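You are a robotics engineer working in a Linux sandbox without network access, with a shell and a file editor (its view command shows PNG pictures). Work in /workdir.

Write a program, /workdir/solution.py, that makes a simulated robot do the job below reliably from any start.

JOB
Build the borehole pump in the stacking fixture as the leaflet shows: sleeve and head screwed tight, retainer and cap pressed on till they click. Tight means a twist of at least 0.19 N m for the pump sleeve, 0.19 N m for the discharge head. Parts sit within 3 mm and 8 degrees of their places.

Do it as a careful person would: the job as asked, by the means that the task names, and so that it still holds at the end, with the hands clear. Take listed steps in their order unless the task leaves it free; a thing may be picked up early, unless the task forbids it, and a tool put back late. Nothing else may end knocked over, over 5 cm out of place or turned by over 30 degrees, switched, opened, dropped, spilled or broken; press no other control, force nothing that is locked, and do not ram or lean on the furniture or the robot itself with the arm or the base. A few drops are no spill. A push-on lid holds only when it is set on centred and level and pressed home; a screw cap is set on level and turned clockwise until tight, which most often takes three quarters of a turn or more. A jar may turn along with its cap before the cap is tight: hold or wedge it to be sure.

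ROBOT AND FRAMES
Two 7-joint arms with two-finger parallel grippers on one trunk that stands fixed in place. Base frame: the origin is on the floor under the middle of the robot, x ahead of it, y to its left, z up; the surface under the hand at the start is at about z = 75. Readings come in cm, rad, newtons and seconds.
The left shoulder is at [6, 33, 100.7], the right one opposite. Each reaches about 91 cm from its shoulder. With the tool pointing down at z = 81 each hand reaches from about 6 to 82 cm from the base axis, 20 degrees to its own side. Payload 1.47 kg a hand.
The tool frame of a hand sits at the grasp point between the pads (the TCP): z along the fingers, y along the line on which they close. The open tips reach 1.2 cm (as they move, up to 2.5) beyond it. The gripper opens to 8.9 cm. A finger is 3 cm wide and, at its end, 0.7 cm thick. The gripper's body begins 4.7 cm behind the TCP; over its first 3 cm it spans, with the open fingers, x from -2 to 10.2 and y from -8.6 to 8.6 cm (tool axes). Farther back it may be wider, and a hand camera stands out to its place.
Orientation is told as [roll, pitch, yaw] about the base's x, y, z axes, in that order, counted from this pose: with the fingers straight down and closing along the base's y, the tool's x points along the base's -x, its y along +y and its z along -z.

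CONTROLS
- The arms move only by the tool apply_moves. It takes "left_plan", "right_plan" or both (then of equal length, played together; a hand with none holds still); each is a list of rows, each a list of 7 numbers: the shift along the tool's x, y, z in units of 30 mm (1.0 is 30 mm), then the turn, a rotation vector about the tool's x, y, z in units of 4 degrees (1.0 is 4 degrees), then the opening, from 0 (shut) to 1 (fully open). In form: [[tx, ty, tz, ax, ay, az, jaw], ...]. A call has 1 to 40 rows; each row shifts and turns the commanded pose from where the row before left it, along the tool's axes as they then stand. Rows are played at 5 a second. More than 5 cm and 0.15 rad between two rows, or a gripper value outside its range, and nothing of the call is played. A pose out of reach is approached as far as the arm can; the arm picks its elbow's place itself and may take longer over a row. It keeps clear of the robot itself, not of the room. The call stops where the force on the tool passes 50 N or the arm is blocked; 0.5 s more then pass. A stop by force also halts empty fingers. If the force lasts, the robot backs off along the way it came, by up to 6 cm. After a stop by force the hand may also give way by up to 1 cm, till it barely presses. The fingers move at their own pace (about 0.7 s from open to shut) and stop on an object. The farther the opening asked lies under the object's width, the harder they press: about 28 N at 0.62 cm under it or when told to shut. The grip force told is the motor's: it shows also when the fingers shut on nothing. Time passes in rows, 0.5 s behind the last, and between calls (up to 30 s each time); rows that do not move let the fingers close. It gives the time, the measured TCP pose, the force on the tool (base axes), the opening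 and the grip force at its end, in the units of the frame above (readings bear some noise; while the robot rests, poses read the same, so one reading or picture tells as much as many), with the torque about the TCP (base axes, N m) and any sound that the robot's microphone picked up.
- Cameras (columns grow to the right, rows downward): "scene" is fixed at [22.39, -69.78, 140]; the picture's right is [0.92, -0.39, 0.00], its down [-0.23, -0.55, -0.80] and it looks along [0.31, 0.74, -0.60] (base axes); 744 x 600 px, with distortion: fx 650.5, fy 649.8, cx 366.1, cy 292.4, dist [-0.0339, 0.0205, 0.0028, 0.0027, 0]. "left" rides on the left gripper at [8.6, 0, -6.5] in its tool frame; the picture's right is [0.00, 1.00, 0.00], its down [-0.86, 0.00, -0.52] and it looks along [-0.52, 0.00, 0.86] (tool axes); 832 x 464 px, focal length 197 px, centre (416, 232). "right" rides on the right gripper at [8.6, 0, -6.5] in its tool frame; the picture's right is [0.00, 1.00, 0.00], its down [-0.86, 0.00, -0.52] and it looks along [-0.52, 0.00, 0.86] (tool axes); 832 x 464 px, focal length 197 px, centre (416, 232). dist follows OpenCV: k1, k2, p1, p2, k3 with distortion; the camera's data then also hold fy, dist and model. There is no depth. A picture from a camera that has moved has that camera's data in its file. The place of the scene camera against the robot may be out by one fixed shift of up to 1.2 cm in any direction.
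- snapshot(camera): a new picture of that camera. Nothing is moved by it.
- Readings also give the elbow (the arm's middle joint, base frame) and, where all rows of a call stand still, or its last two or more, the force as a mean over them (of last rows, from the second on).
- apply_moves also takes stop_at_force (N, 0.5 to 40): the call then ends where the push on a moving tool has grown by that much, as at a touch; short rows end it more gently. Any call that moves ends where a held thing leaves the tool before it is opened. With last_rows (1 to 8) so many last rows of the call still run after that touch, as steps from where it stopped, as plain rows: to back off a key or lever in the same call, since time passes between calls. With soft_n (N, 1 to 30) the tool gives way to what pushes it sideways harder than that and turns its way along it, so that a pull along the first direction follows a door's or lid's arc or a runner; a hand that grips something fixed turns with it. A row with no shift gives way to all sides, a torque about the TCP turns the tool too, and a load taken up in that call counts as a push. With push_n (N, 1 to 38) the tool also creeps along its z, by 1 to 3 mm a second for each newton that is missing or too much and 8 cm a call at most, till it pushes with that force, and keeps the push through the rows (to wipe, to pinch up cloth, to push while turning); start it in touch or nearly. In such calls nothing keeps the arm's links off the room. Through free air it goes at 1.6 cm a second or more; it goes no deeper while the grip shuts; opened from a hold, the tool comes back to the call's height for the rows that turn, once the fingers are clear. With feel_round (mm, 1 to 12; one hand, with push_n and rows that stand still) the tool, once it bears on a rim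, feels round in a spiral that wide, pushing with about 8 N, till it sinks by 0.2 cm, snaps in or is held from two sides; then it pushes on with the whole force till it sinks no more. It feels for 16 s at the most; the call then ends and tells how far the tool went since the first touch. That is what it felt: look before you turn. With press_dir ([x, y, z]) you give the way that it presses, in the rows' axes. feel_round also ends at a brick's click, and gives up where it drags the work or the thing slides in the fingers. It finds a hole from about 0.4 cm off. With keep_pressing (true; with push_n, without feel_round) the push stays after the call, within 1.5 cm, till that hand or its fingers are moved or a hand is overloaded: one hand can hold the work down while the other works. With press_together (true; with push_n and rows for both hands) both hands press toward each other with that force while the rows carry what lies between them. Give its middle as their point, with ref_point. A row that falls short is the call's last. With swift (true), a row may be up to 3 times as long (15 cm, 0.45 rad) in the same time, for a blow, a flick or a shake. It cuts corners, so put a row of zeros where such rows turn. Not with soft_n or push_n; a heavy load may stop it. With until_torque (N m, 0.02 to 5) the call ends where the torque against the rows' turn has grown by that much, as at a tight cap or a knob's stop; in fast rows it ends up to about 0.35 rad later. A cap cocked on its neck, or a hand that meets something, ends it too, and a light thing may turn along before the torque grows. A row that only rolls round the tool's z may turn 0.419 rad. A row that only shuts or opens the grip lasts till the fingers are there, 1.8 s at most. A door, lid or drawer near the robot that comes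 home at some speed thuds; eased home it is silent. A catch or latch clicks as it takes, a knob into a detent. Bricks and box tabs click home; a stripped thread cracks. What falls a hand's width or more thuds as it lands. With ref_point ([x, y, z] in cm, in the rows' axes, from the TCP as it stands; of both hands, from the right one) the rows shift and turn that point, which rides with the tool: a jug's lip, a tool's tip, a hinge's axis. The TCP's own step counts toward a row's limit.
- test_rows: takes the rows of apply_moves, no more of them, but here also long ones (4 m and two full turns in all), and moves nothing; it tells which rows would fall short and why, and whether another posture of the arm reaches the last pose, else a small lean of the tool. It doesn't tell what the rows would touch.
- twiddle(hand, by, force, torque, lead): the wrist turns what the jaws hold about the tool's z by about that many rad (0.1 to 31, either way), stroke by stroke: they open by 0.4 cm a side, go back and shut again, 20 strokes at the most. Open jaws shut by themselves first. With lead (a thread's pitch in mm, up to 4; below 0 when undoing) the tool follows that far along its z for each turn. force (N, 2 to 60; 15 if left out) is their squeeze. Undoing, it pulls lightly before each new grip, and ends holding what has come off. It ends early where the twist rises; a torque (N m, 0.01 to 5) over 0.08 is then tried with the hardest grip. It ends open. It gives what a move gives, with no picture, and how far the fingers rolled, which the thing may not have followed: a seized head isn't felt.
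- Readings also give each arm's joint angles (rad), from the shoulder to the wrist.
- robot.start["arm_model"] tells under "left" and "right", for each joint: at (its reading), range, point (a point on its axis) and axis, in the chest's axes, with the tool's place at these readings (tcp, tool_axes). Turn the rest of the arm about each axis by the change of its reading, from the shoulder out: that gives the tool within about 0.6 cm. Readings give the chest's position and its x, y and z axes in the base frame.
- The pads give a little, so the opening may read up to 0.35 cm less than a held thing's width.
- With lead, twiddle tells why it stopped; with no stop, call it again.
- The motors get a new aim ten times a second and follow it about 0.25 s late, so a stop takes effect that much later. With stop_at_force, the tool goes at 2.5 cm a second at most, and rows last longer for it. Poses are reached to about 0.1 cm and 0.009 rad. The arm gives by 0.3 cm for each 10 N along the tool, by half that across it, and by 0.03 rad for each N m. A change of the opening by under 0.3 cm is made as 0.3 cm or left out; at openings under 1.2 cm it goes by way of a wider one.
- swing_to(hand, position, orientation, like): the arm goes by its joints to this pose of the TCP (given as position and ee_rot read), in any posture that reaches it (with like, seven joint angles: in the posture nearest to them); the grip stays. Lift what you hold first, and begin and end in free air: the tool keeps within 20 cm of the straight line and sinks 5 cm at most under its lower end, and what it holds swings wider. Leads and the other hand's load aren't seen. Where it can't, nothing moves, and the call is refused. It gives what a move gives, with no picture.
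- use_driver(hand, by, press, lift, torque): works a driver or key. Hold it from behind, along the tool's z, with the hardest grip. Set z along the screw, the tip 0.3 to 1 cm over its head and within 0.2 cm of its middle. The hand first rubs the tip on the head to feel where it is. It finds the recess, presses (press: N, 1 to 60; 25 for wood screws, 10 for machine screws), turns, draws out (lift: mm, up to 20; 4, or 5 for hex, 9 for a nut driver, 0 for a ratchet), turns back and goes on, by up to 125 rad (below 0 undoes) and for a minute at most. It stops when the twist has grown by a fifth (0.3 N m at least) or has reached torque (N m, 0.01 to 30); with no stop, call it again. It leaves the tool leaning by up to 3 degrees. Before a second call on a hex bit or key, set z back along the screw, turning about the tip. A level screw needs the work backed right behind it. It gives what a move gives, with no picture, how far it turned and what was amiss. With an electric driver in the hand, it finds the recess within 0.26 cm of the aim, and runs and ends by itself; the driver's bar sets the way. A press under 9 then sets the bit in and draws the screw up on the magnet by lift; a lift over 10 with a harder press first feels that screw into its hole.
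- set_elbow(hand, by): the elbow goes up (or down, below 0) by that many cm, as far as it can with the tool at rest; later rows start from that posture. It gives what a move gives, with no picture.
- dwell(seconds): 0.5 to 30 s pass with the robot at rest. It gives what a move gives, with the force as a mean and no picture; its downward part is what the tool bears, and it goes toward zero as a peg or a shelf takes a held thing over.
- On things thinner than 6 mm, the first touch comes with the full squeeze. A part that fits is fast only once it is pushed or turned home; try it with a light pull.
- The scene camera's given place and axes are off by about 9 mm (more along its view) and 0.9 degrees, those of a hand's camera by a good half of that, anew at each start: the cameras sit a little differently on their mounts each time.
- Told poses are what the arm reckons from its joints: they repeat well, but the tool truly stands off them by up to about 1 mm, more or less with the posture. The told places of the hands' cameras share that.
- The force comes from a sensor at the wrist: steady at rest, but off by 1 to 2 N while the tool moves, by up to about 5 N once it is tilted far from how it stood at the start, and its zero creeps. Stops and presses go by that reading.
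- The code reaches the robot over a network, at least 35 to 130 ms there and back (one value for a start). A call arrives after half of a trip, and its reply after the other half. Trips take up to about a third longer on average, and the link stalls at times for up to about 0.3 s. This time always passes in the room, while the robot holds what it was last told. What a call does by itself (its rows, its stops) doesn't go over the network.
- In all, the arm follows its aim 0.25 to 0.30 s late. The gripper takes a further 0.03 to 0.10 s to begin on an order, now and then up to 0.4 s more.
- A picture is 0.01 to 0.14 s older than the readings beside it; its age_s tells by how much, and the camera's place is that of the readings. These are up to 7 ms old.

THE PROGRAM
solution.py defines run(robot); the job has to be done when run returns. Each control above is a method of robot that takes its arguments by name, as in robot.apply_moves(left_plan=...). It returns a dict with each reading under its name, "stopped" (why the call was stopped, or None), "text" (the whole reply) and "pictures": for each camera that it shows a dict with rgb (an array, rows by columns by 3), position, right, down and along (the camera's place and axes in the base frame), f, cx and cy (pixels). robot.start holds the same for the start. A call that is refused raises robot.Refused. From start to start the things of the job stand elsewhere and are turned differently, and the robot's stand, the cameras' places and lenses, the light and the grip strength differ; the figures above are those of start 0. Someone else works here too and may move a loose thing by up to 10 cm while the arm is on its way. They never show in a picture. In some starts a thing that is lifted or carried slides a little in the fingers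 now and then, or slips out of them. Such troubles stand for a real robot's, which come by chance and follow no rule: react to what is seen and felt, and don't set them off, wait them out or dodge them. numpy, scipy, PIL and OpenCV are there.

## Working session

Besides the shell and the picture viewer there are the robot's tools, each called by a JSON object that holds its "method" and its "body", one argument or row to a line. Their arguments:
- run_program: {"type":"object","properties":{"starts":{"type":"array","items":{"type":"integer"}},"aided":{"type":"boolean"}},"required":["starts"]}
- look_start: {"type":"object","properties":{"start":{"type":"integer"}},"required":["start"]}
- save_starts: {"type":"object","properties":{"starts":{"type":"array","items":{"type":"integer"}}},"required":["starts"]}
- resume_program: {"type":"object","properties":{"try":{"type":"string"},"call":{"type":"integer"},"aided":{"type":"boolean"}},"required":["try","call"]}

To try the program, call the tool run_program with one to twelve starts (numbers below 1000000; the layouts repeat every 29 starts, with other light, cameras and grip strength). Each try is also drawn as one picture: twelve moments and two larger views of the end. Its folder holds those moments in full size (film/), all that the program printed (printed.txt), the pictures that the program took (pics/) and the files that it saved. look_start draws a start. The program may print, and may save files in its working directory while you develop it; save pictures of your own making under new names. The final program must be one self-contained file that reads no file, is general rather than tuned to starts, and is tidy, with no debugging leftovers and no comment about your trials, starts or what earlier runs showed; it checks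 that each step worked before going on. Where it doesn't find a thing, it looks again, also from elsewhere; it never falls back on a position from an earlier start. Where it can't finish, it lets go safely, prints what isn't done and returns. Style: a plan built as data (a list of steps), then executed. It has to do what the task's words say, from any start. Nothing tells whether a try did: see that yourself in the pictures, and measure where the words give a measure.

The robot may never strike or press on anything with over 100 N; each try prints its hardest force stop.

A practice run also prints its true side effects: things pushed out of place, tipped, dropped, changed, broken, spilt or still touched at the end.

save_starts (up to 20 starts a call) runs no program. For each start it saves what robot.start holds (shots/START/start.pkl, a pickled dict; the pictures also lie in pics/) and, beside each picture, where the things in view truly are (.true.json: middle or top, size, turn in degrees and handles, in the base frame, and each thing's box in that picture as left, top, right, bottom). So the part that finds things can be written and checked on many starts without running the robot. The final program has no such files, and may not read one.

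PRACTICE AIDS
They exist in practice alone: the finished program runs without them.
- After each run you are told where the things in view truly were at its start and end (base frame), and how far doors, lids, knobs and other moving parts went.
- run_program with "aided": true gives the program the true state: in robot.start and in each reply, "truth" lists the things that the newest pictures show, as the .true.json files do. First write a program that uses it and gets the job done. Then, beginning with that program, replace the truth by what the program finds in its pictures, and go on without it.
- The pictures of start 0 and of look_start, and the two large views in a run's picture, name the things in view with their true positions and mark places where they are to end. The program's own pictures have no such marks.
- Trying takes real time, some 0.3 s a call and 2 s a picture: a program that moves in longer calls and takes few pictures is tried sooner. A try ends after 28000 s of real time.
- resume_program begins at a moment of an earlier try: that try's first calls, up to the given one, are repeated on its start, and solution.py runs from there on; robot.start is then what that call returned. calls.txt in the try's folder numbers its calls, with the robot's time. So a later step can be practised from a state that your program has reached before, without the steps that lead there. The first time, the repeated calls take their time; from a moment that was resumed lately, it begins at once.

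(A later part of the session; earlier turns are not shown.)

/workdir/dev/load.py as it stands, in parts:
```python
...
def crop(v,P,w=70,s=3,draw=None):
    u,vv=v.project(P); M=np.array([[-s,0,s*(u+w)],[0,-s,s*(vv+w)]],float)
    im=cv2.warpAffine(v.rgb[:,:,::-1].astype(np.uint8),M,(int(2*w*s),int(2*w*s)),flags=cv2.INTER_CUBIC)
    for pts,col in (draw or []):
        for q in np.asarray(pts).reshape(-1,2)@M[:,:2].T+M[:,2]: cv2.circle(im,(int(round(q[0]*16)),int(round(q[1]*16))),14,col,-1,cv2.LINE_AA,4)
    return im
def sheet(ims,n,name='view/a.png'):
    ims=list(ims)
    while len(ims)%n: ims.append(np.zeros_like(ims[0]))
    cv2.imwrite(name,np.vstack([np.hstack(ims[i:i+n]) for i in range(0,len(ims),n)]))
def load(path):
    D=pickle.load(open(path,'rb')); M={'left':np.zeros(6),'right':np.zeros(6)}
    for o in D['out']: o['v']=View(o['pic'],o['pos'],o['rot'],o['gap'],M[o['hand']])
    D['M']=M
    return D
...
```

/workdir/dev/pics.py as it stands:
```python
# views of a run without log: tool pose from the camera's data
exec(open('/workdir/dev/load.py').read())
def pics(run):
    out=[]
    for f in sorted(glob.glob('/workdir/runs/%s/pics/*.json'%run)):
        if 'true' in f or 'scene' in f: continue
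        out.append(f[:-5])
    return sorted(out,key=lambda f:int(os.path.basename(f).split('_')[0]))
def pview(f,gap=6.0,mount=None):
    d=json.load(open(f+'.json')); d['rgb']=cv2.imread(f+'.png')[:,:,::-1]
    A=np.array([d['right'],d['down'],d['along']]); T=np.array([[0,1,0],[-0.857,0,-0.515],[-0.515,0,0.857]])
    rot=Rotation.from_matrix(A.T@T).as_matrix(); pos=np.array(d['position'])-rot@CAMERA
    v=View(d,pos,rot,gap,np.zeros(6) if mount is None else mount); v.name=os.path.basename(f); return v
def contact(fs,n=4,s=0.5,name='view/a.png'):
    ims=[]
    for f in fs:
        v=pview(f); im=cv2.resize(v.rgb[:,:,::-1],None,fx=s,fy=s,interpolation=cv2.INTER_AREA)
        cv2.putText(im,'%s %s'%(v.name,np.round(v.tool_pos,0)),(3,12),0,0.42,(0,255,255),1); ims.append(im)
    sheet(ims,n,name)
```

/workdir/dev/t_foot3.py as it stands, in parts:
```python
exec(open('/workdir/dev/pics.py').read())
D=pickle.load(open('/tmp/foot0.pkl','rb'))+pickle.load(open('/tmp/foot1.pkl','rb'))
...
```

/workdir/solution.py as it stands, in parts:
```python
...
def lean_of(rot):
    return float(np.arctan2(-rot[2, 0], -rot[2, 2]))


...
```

{"method": "run_program", "body": {
  "starts": [175,176,177,178,179,180,181,182,183,184]
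}}

```text
start 175: the program ran to its end; ended at 1111 s after 484 calls; force stops 0; side effects: none; picture: runs/038_start175/film.png
truly, at the start (base frame, cm): intake housing middle [42.6, 30.3, 77.8], turned 177.0 degrees; pump shaft middle [55.8, 34.3, 82.5], turned -83.0 degrees; stage impeller middle [34.1, 30.2, 76.2], turned -68.0 degrees; stage diffuser middle [39.8, 21.4, 76.2], turned -22.0 degrees; stage impeller middle [34.5, 52.3, 76.2], turned -45.0 degrees; stage diffuser middle [52.9, 3.8, 76.2], turned 91.0 degrees; stage impeller middle [36.3, 14.1, 76.2], turned 22.0 degrees; stage diffuser middle [62.0, 0.0, 76.2], turned 60.0 degrees; stage impeller middle [56.3, 59.6, 76.2], turned -35.0 degrees; stage diffuser middle [54.6, -9.6, 76.2], turned 172.0 degrees; top bearing middle [40.6, 40.7, 75.8], turned 166.0 degrees; valve poppet middle [44.6, -10.3, 76.8], turned 50.0 degrees; pump sleeve middle [60.9, 22.8, 77.7], turned -43.0 degrees; discharge head middle [66.5, -17.1, 77.5], turned -48.0 degrees; valve retainer middle [35.2, -9.0, 75.9], turned 124.0 degrees; outlet cap middle [38.2, -25.0, 75.6], turned -163.0 degrees
truly, at the end (base frame, cm): intake housing middle [53.0, 15.0, 78.8], turned 151.0 degrees; valve poppet middle [53.0, 15.0, 96.5], turned 35.0 degrees; pump sleeve middle [53.0, 15.0, 87.3], turned 175.0 degrees; discharge head middle [53.0, 15.0, 95.0], turned -1.0 degrees; valve retainer middle [53.0, 15.0, 97.8], turned 169.0 degrees; outlet cap middle [53.0, 15.0, 98.4], turned -117.0 degrees; shaft block middle [55.8, 34.3, 76.2], turned -83.0 degrees
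Setback: the sleeve is not where it was seen.
The pump is built.

start 176: the program ran to its end; ended at 959 s after 412 calls; force stops 0; side effects: none; picture: runs/038_start176/film.png
truly, at the start (base frame, cm): intake housing middle [59.1, 33.3, 77.8], turned -41.0 degrees; pump shaft middle [52.9, 20.9, 82.5], turned -72.0 degrees; stage impeller middle [24.5, 23.3, 76.2], turned 99.0 degrees; stage diffuser middle [38.2, -7.5, 76.2], turned -111.0 degrees; stage impeller middle [19.3, 36.0, 76.2], turned -51.0 degrees; stage diffuser middle [29.4, -6.9, 76.2], turned 99.0 degrees; stage impeller middle [37.9, 33.6, 76.2], turned 37.0 degrees; stage diffuser middle [33.7, -17.5, 76.2], turned -128.0 degrees; stage impeller middle [45.5, 36.9, 76.2], turned 165.0 degrees; stage diffuser middle [20.7, -2.0, 76.2], turned 92.0 degrees; top bearing middle [25.1, 12.5, 75.8], turned 75.0 degrees; valve poppet middle [59.3, -33.6, 76.8], turned -79.0 degrees; pump sleeve middle [38.5, 17.5, 77.7], turned 6.0 degrees; discharge head middle [28.6, 3.6, 77.5], turned -124.0 degrees; valve retainer middle [44.2, -18.3, 75.9], turned 53.0 degrees; outlet cap middle [46.3, -10.0, 75.6], turned -123.0 degrees
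truly, at the end (base frame, cm): intake housing middle [43.0, 5.0, 78.8], turned -90.0 degrees; pump shaft middle [43.0, 5.0, 85.9], turned -90.0 degrees; stage impeller middle [43.1, 5.1, 90.0], turned -90.0 degrees; stage diffuser middle [43.1, 5.0, 90.0], turned 77.0 degrees; top bearing middle [43.0, 5.0, 92.0], turned 57.0 degrees; pump sleeve middle [43.0, 5.0, 87.3], turned 99.0 degrees; discharge head middle [43.0, 5.0, 95.0], turned -107.0 degrees; valve retainer middle [43.0, 5.0, 97.8], turned 80.0 degrees; outlet cap middle [43.0, 5.0, 98.4], turned -123.0 degrees
Setback: the housing has been moved.
Setback: the fingers met something on their way down to the diffuser.
Setback: the head slipped out of the fingers.
The pump is built.

start 177: the program ran to its end; ended at 986 s after 402 calls; force stops 0; side effects: none; picture: runs/038_start177/film.png
truly, at the start (base frame, cm): intake housing middle [21.3, 14.6, 77.8], turned 107.0 degrees; pump shaft middle [43.7, 19.8, 82.5], turned -122.0 degrees; stage impeller middle [37.4, 40.7, 76.2], turned -70.0 degrees; stage diffuser middle [47.7, -21.9, 76.2], turned 172.0 degrees; stage impeller middle [34.3, 26.0, 76.2], turned -104.0 degrees; stage diffuser middle [28.7, -3.8, 76.2], turned 175.0 degrees; stage impeller middle [51.9, 2.5, 76.2], turned -112.0 degrees; stage diffuser middle [39.1, -12.3, 76.2], turned -81.0 degrees; stage impeller middle [33.2, 7.7, 76.2], turned 175.0 degrees; stage diffuser middle [35.2, -23.5, 76.2], turned 148.0 degrees; top bearing middle [32.6, 16.9, 75.8], turned -49.0 degrees; valve poppet middle [32.3, -37.3, 76.8], turned 0.0 degrees; pump sleeve middle [43.9, -39.2, 77.7], turned 58.0 degrees; discharge head middle [58.6, -33.3, 77.5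], turned -7.0 degrees; valve retainer middle [25.6, -11.4, 75.9], turned 179.0 degrees; outlet cap middle [26.8, -43.9, 75.6], turned 117.0 degrees
truly, at the end (base frame, cm): intake housing middle [43.0, 0.0, 78.8], turned 91.0 degrees; valve poppet middle [43.0, 0.0, 96.5], turned 165.0 degrees; pump sleeve middle [43.0, 0.0, 87.3], turned 170.0 degrees; discharge head middle [43.0, 0.0, 95.0], turned 35.0 degrees; valve retainer middle [43.0, 0.0, 97.8], turned -167.0 degrees; outlet cap middle [43.0, 0.0, 98.4], turned 134.0 degrees; shaft block middle [43.7, 19.7, 76.2], turned -122.0 degrees
The pump is built.

start 178: the program ran to its end; ended at 948 s after 392 calls; force stops 0; side effects: none; picture: runs/038_start178/film.png
truly, at the start (base frame, cm): intake housing middle [62.2, -4.7, 77.8], turned 1.0 degrees; pump shaft middle [62.8, 31.9, 82.5], turned -83.0 degrees; stage impeller middle [54.6, 42.3, 76.2], turned 90.0 degrees; stage diffuser middle [46.2, -23.3, 76.2], turned -58.0 degrees; stage impeller middle [73.8, 35.1, 76.2], turned -7.0 degrees; stage diffuser middle [68.0, -18.0, 76.2], turned -67.0 degrees; stage impeller middle [41.6, 32.7, 76.2], turned 95.0 degrees; stage diffuser middle [71.3, 14.0, 76.2], turned 95.0 degrees; stage impeller middle [43.4, 49.9, 76.2], turned -56.0 degrees; stage diffuser middle [43.0, 1.0, 76.2], turned 95.0 degrees; top bearing middle [46.8, 13.8, 75.8], turned -125.0 degrees; valve poppet middle [58.7, -34.6, 76.8], turned -130.0 degrees; pump sleeve middle [60.0, 20.6, 77.7], turned 7.0 degrees; discharge head middle [49.0, -9.3, 77.5], turned 76.0 degrees; valve retainer middle [55.8, -18.3, 75.9], turned 57.0 degrees; outlet cap middle [87.1, -18.5, 75.6], turned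 128.0 degrees
truly, at the end (base frame, cm): intake housing middle [63.0, 10.0, 78.8], turned 31.0 degrees; valve poppet middle [63.0, 10.0, 96.5], turned -100.0 degrees; pump sleeve middle [63.0, 10.0, 87.3], turned 143.0 degrees; discharge head middle [63.0, 10.0, 95.0], turned 99.0 degrees; valve retainer middle [63.0, 10.0, 97.8], turned 87.0 degrees; outlet cap middle [63.0, 10.0, 98.4], turned 102.0 degrees; shaft block middle [62.7, 31.9, 76.2], turned -83.0 degrees
The pump is built.

start 179: the program ran to its end; ended at 996 s after 431 calls; force stops 0; side effects: none; picture: runs/038_start179/film.png
truly, at the start (base frame, cm): intake housing middle [42.5, 27.5, 77.8], turned -157.0 degrees; pump shaft middle [70.5, 25.2, 82.5], turned -73.0 degrees; stage impeller middle [71.6, 41.3, 76.2], turned 58.0 degrees; stage diffuser middle [71.0, -15.5, 76.2], turned -75.0 degrees; stage impeller middle [56.2, 42.8, 76.2], turned 143.0 degrees; stage diffuser middle [52.9, -28.4, 76.2], turned 168.0 degrees; stage impeller middle [54.4, 27.7, 76.2], turned -57.0 degrees; stage diffuser middle [57.4, -13.4, 76.2], turned 54.0 degrees; stage impeller middle [58.0, 36.0, 76.2], turned -177.0 degrees; stage diffuser middle [51.1, -0.6, 76.2], turned 137.0 degrees; top bearing middle [62.0, 21.1, 75.8], turned 66.0 degrees; valve poppet middle [44.1, -10.0, 76.8], turned 124.0 degrees; pump sleeve middle [48.0, 11.9, 77.7], turned 51.0 degrees; discharge head middle [66.9, -40.2, 77.5], turned 112.0 degrees; valve retainer middle [81.1, -30.2, 75.9], turned -152.0 degrees; outlet cap middle [69.1, -25.6, 75.6], turned 164.0 degrees
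truly, at the end (base frame, cm): intake housing middle [63.0, 5.0, 78.8], turned -150.0 degrees; pump sleeve middle [63.0, 5.0, 87.3], turned -164.0 degrees; discharge head middle [63.0, 5.0, 95.0], turned 145.0 degrees; outlet cap middle [63.0, 5.0, 98.4], turned -170.0 degrees; shaft block middle [70.5, 25.2, 76.2], turned -73.0 degrees
The pump is built.

start 180: the program ran to its end; ended at 941 s after 403 calls; force stops 0; side effects: none; picture: runs/038_start180/film.png
truly, at the start (base frame, cm): intake housing middle [41.6, -9.7, 77.8], turned 111.0 degrees; pump shaft middle [56.5, 16.6, 82.5], turned -84.0 degrees; stage impeller middle [59.6, 36.3, 76.2], turned -59.0 degrees; stage diffuser middle [43.0, -25.6, 76.2], turned 68.0 degrees; stage impeller middle [73.7, 24.2, 76.2], turned 120.0 degrees; stage diffuser middle [46.0, 11.2, 76.2], turned -10.0 degrees; stage impeller middle [46.1, 30.6, 76.2], turned -143.0 degrees; stage diffuser middle [53.4, -33.6, 76.2], turned 95.0 degrees; stage impeller middle [60.8, 9.0, 76.2], turned -13.0 degrees; stage diffuser middle [32.8, -20.7, 76.2], turned -6.0 degrees; top bearing middle [61.7, -0.4, 75.8], turned -179.0 degrees; valve poppet middle [53.3, -41.9, 76.8], turned -93.0 degrees; pump sleeve middle [56.2, -11.8, 77.7], turned 58.0 degrees; discharge head middle [58.3, -24.8, 77.5], turned -58.0 degrees; valve retainer middle [36.6, -32.8, 75.9], turned 23.0 degrees; outlet cap middle [64.8, -37.8, 75.6], turned -79.0 degrees
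truly, at the end (base frame, cm): intake housing middle [53.0, 0.1, 78.8], turned 150.0 degrees; pump shaft middle [53.0, 0.0, 85.9], turned -90.0 degrees; stage diffuser middle [53.0, 0.1, 85.2], turned 23.0 degrees; stage impeller middle [53.0, 0.0, 90.0], turned 90.0 degrees; stage diffuser middle [53.0, 0.0, 82.8], turned 50.0 degrees; stage diffuser middle [52.9, 0.1, 87.6], turned 119.0 degrees; stage diffuser middle [53.0, 0.0, 90.0], turned 22.0 degrees; top bearing middle [53.0, 0.1, 92.0], turned 167.0 degrees; pump sleeve middle [53.0, 0.0, 87.3], turned 172.0 degrees; discharge head middle [53.0, 0.0, 95.0], turned -41.0 degrees; valve retainer middle [53.0, 0.0, 97.8], turned 53.0 degrees; outlet cap middle [53.0, 0.0, 98.4], turned -49.0 degrees
Setback: the diffuser has been moved.
Setback: the bearing slipped out of the fingers.
The pump is built.

start 181: the program ran to its end; ended at 1017 s after 444 calls; force stops 0; side effects: none; picture: runs/038_start181/film.png
truly, at the start (base frame, cm): intake housing middle [32.7, -4.6, 77.8], turned 148.0 degrees; pump shaft middle [51.9, 15.7, 82.5], turned -103.0 degrees; stage impeller middle [35.6, 17.1, 76.2], turned 146.0 degrees; stage diffuser middle [33.1, -14.3, 76.2], turned -178.0 degrees; stage impeller middle [28.0, 2.9, 76.2], turned 180.0 degrees; stage diffuser middle [28.9, -21.0, 76.2], turned 95.0 degrees; stage impeller middle [28.0, 11.8, 76.2], turned 120.0 degrees; stage diffuser middle [24.5, -9.7, 76.2], turned -9.0 degrees; stage impeller middle [40.4, 31.9, 76.2], turned 14.0 degrees; stage diffuser middle [54.2, -43.7, 76.2], turned -120.0 degrees; top bearing middle [32.7, 33.6, 75.8], turned 110.0 degrees; valve poppet middle [32.1, -39.6, 76.8], turned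 66.0 degrees; pump sleeve middle [50.1, -8.7, 77.7], turned 118.0 degrees; discharge head middle [46.4, -17.4, 77.5], turned -91.0 degrees; valve retainer middle [53.0, -32.9, 75.9], turned -154.0 degrees; outlet cap middle [30.6, -30.2, 75.6], turned 54.0 degrees
truly, at the end (base frame, cm): intake housing middle [43.0, 0.0, 78.8], turned 151.0 degrees; pump shaft middle [43.0, 0.0, 85.9], turned -165.0 degrees; stage impeller middle [43.0, 0.0, 90.0], turned 135.0 degrees; stage diffuser middle [43.0, 0.0, 87.6], turned -161.0 degrees; stage diffuser middle [43.0, 0.0, 90.0], turned 111.0 degrees; stage diffuser middle [43.1, 0.0, 85.2], turned 23.0 degrees; stage diffuser middle [43.0, 0.1, 82.8], turned 1.0 degrees; top bearing middle [43.0, 0.0, 92.0], turned -55.0 degrees; valve poppet middle [43.0, 0.1, 96.5], turned 125.0 degrees; pump sleeve middle [43.0, 0.0, 87.3], turned -37.0 degrees; discharge head middle [43.0, 0.0, 95.0], turned -83.0 degrees; valve retainer middle [43.0, 0.0, 97.8], turned -108.0 degrees; outlet cap middle [43.0, 0.0, 98.4], turned -75.0 degrees
Setback: the head slipped out of the fingers.
The pump is built.

start 182: the program ran to its end; ended at 847 s after 366 calls; force stops 0; side effects: none; picture: runs/038_start182/film.png
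truly, at the start (base frame, cm): intake housing middle [41.0, 48.2, 77.8], turned 103.0 degrees; pump shaft middle [55.2, 32.5, 82.5], turned -59.0 degrees; stage impeller middle [54.2, 45.5, 76.2], turned -75.0 degrees; stage diffuser middle [54.2, 24.1, 76.2], turned -98.0 degrees; stage impeller middle [65.0, 35.6, 76.2], turned 67.0 degrees; stage diffuser middle [57.9, -28.0, 76.2], turned -93.0 degrees; stage impeller middle [34.0, 28.8, 76.2], turned 66.0 degrees; stage diffuser middle [33.2, -10.7, 76.2], turned 133.0 degrees; stage impeller middle [42.9, 35.5, 76.2], turned 59.0 degrees; stage diffuser middle [54.4, -2.2, 76.2], turned 42.0 degrees; top bearing middle [34.6, 40.5, 75.8], turned 87.0 degrees; valve poppet middle [42.9, -34.8, 76.8], turned -95.0 degrees; pump sleeve middle [46.7, -15.2, 77.7], turned 164.0 degrees; discharge head middle [36.9, 10.8, 77.5], turned -166.0 degrees; valve retainer middle [61.4, -11.3, 75.9], turned 29.0 degrees; outlet cap middle [62.4, 19.5, 75.6], turned 32.0 degrees
truly, at the end (base frame, cm): intake housing middle [53.0, 10.0, 78.8], turned 31.0 degrees; valve poppet middle [53.1, 10.0, 96.5], turned -50.0 degrees; pump sleeve middle [53.0, 10.0, 87.3], turned 45.0 degrees; discharge head middle [53.0, 10.0, 95.0], turned -175.0 degrees; valve retainer middle [53.0, 10.0, 97.8], turned 55.0 degrees; outlet cap middle [53.0, 10.0, 98.4], turned -63.0 degrees; shaft block middle [55.1, 32.5, 76.2], turned -59.0 degrees
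The pump is built.

start 183: the program ran to its end; ended at 895 s after 395 calls; force stops 0; side effects: none; picture: runs/038_start183/film.png
truly, at the start (base frame, cm): intake housing middle [29.4, 2.2, 77.8], turned -107.0 degrees; pump shaft middle [55.4, 13.4, 82.5], turned -86.0 degrees; stage impeller middle [64.6, 20.6, 76.2], turned 9.0 degrees; stage diffuser middle [40.6, 10.9, 76.2], turned 40.0 degrees; stage impeller middle [36.9, 22.0, 76.2], turned 148.0 degrees; stage diffuser middle [55.9, -36.4, 76.2], turned -135.0 degrees; stage impeller middle [27.3, 27.5, 76.2], turned 11.0 degrees; stage diffuser middle [30.0, -15.5, 76.2], turned 164.0 degrees; stage impeller middle [41.4, 37.8, 76.2], turned -157.0 degrees; stage diffuser middle [57.9, -3.4, 76.2], turned 91.0 degrees; top bearing middle [31.7, 13.0, 75.8], turned 169.0 degrees; valve poppet middle [53.9, -18.7, 76.8], turned 49.0 degrees; pump sleeve middle [39.5, -2.5, 77.7], turned 97.0 degrees; discharge head middle [45.0, -14.8, 77.5], turned 75.0 degrees; valve retainer middle [31.9, -26.0, 75.9], turned 23.0 degrees; outlet cap middle [43.6, -33.0, 75.6], turned 0.0 degrees
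truly, at the end (base frame, cm): intake housing middle [48.0, 0.0, 78.8], turned -150.0 degrees; valve poppet middle [48.1, 0.0, 96.5], turned 79.0 degrees; pump sleeve middle [48.0, 0.0, 87.3], turned -70.0 degrees; discharge head middle [48.0, 0.0, 95.0], turned 101.0 degrees; valve retainer middle [48.0, 0.0, 97.8], turned 37.0 degrees; outlet cap middle [48.0, 0.0, 98.4], turned 45.0 degrees
Setback: the impeller has been moved.
The pump is built.

start 184: the program ran to its end; ended at 980 s after 415 calls; force stops 0; side effects: none; picture: runs/038_start184/film.png
truly, at the start (base frame, cm): intake housing middle [34.4, 32.2, 77.8], turned 156.0 degrees; pump shaft middle [47.5, 28.3, 82.5], turned -130.0 degrees; stage impeller middle [24.3, 31.1, 76.2], turned 22.0 degrees; stage diffuser middle [48.8, -31.4, 76.2], turned -156.0 degrees; stage impeller middle [21.8, 50.7, 76.2], turned -98.0 degrees; stage diffuser middle [40.5, 2.0, 76.2], turned -59.0 degrees; stage impeller middle [30.2, 41.0, 76.2], turned 80.0 degrees; stage diffuser middle [31.3, 22.6, 76.2], turned -2.0 degrees; stage impeller middle [42.4, 61.6, 76.2], turned 25.0 degrees; stage diffuser middle [30.3, -19.2, 76.2], turned 56.0 degrees; top bearing middle [45.1, 47.1, 75.8], turned 116.0 degrees; valve poppet middle [27.8, 11.8, 76.8], turned -104.0 degrees; pump sleeve middle [26.4, -4.6, 77.7], turned -71.0 degrees; discharge head middle [40.9, -16.1, 77.5], turned 90.0 degrees; valve retainer middle [52.0, 0.7, 75.9], turned -107.0 degrees; outlet cap middle [49.3, -16.3, 75.6], turned -20.0 degrees
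truly, at the end (base frame, cm): intake housing middle [43.0, 15.0, 78.8], turned -88.0 degrees; valve poppet middle [43.0, 15.1, 96.5], turned -105.0 degrees; pump sleeve middle [43.0, 15.0, 87.3], turned -168.0 degrees; discharge head middle [43.0, 15.0, 95.0], turned 120.0 degrees; valve retainer middle [43.0, 15.0, 97.8], turned -78.0 degrees; outlet cap middle [43.0, 15.0, 98.4], turned -2.0 degrees; shaft block middle [47.5, 28.3, 76.2], turned -130.0 degrees
Setback: the fingers met something on their way down to the sleeve.
Setback: the cap has been moved.
Setback: the cap has been moved.
The pump is built.
```

```bash
cd /workdir; python3 - <<'EOF'
exec(open('/workdir/dev/pics.py').read())
FX={175:(53,15),176:(43,5),177:(43,0),178:(63,10),179:(63,5),180:(53,0),181:(43,0),182:(53,10),183:(48,0),184:(43,15)}
ims=[]
for s in FX:
    f=sorted(glob.glob('runs/038_start%d/film/*.png'%s))[-1]
    im=cv2.imread(f); im=cv2.resize(im,(372,300),interpolation=cv2.INTER_AREA); cv2.putText(im,str(s),(4,18),0,0.6,(0,255,255),2); ims.append(im)
sheet(ims,4,'view/end038.png')
ims=[];ims2=[]
for s,xy in FX.items():
    best=None; F=pics('038_start%d'%s)
    for f in F[-22:]:
        d=json.load(open(f+'.json')); P=np.array([*xy,98.2]); r=P-np.array(d['position'])
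        if np.linalg.norm(r)<20 and abs(lean_of(pview(f).tool_rot)+0.2)<0.03 and -r[2]/np.linalg.norm(r)>0.93: best=f
    v=pview(best); im=crop(v,np.array([*xy,98.0]),50,3); cv2.putText(im,str(s),(4,18),0,0.6,(0,255,255),2); ims.append(im)
    v=pview(F[-1]); im=crop(v,np.array([*xy,98.0]),75,2); cv2.putText(im,str(s),(4,18),0,0.6,(0,255,255),2); ims2.append(im)
sheet(ims+ims2,5,'view/pop038.png')
EOF
cmp solution.py /tmp/final_v4.py && echo same; grep -n -i -E "open\(|pickle|truth|trial|start [0-9]|debug|todo" solution.py; grep -n "^import\|^from" solution.py; python3 -m pyflakes solution.py 2>&1 | head -5
```

```text
same
9:from dataclasses import dataclass, field
10:from functools import cached_property
11:from itertools import islice
13:import cv2
14:import numpy as np
15:from scipy import ndimage, optimize
16:from scipy.spatial.distance import cdist
17:from scipy.spatial.transform import Rotation
python3.13: No module named pyflakes
```

View /workdir/view/end038.png

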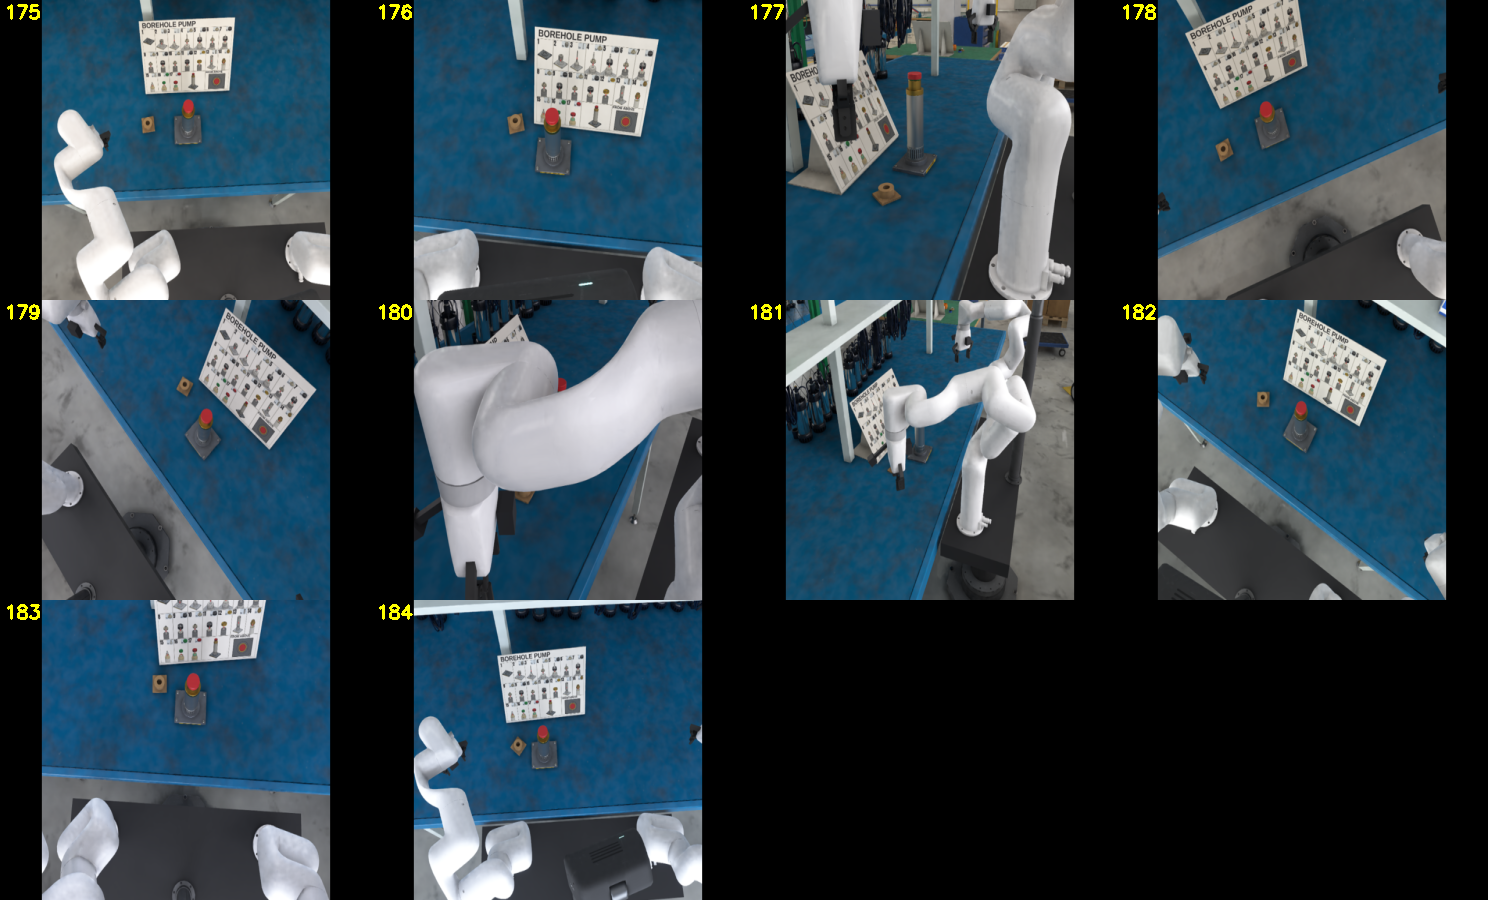

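View /workdir/view/pop038.png

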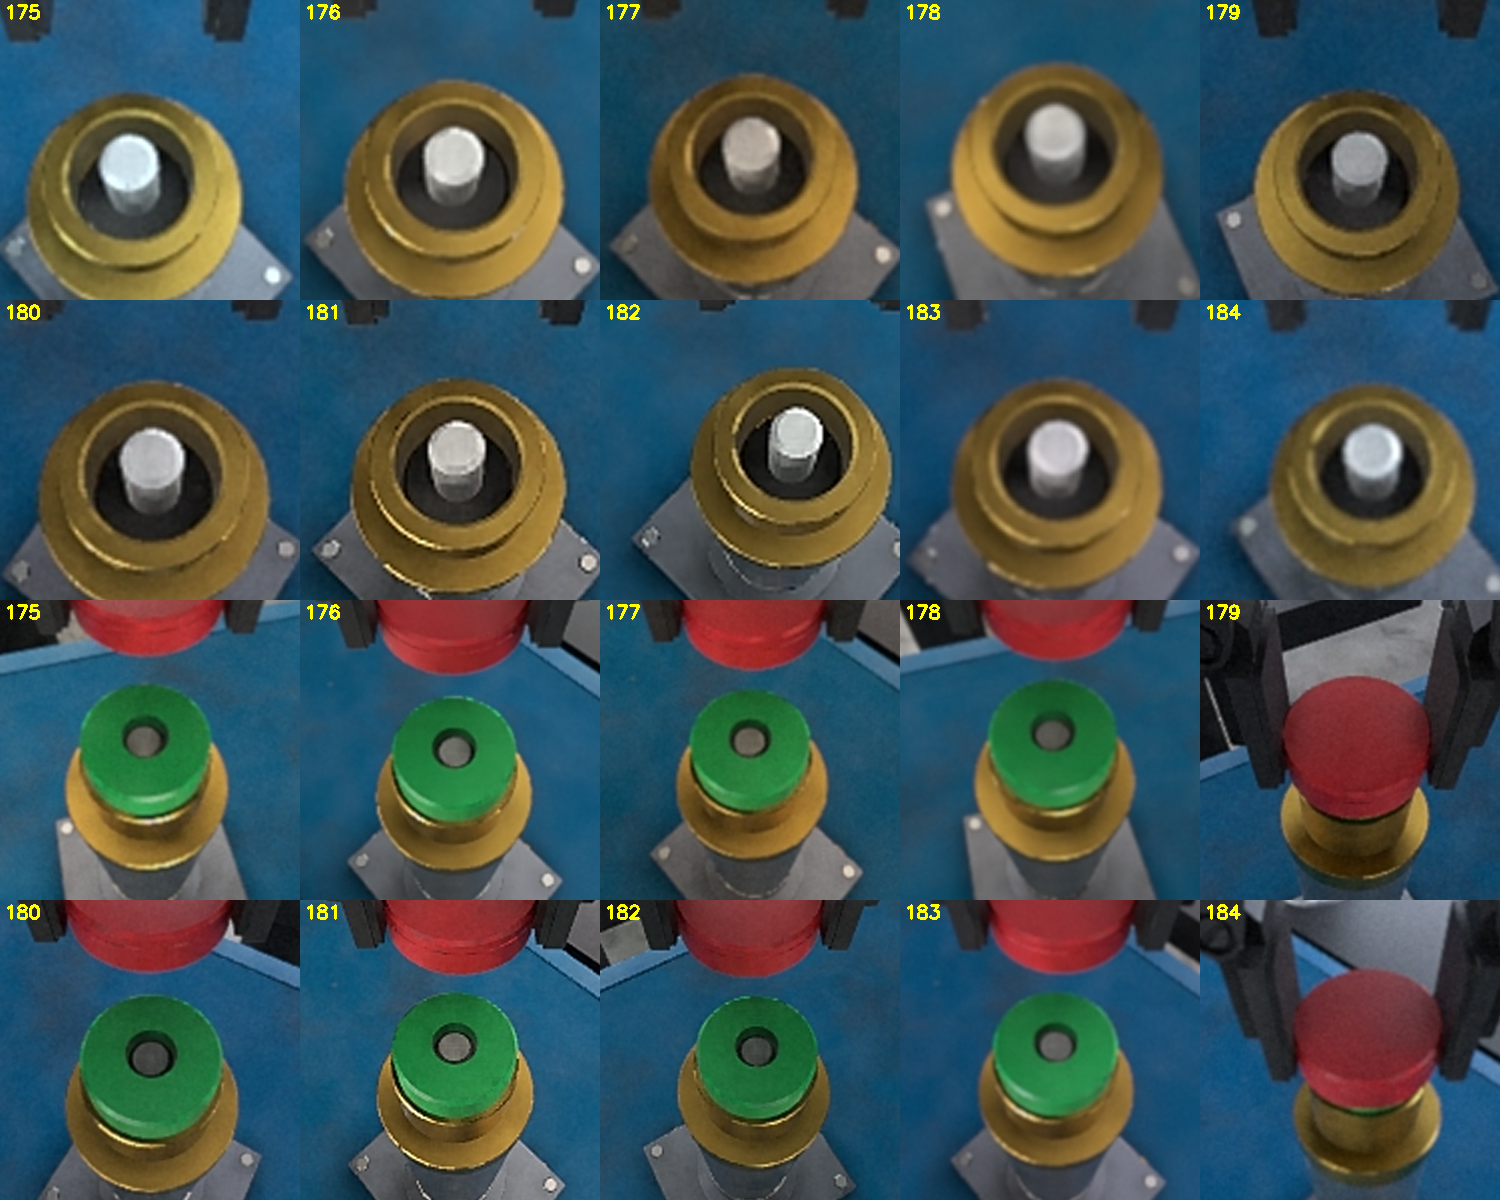

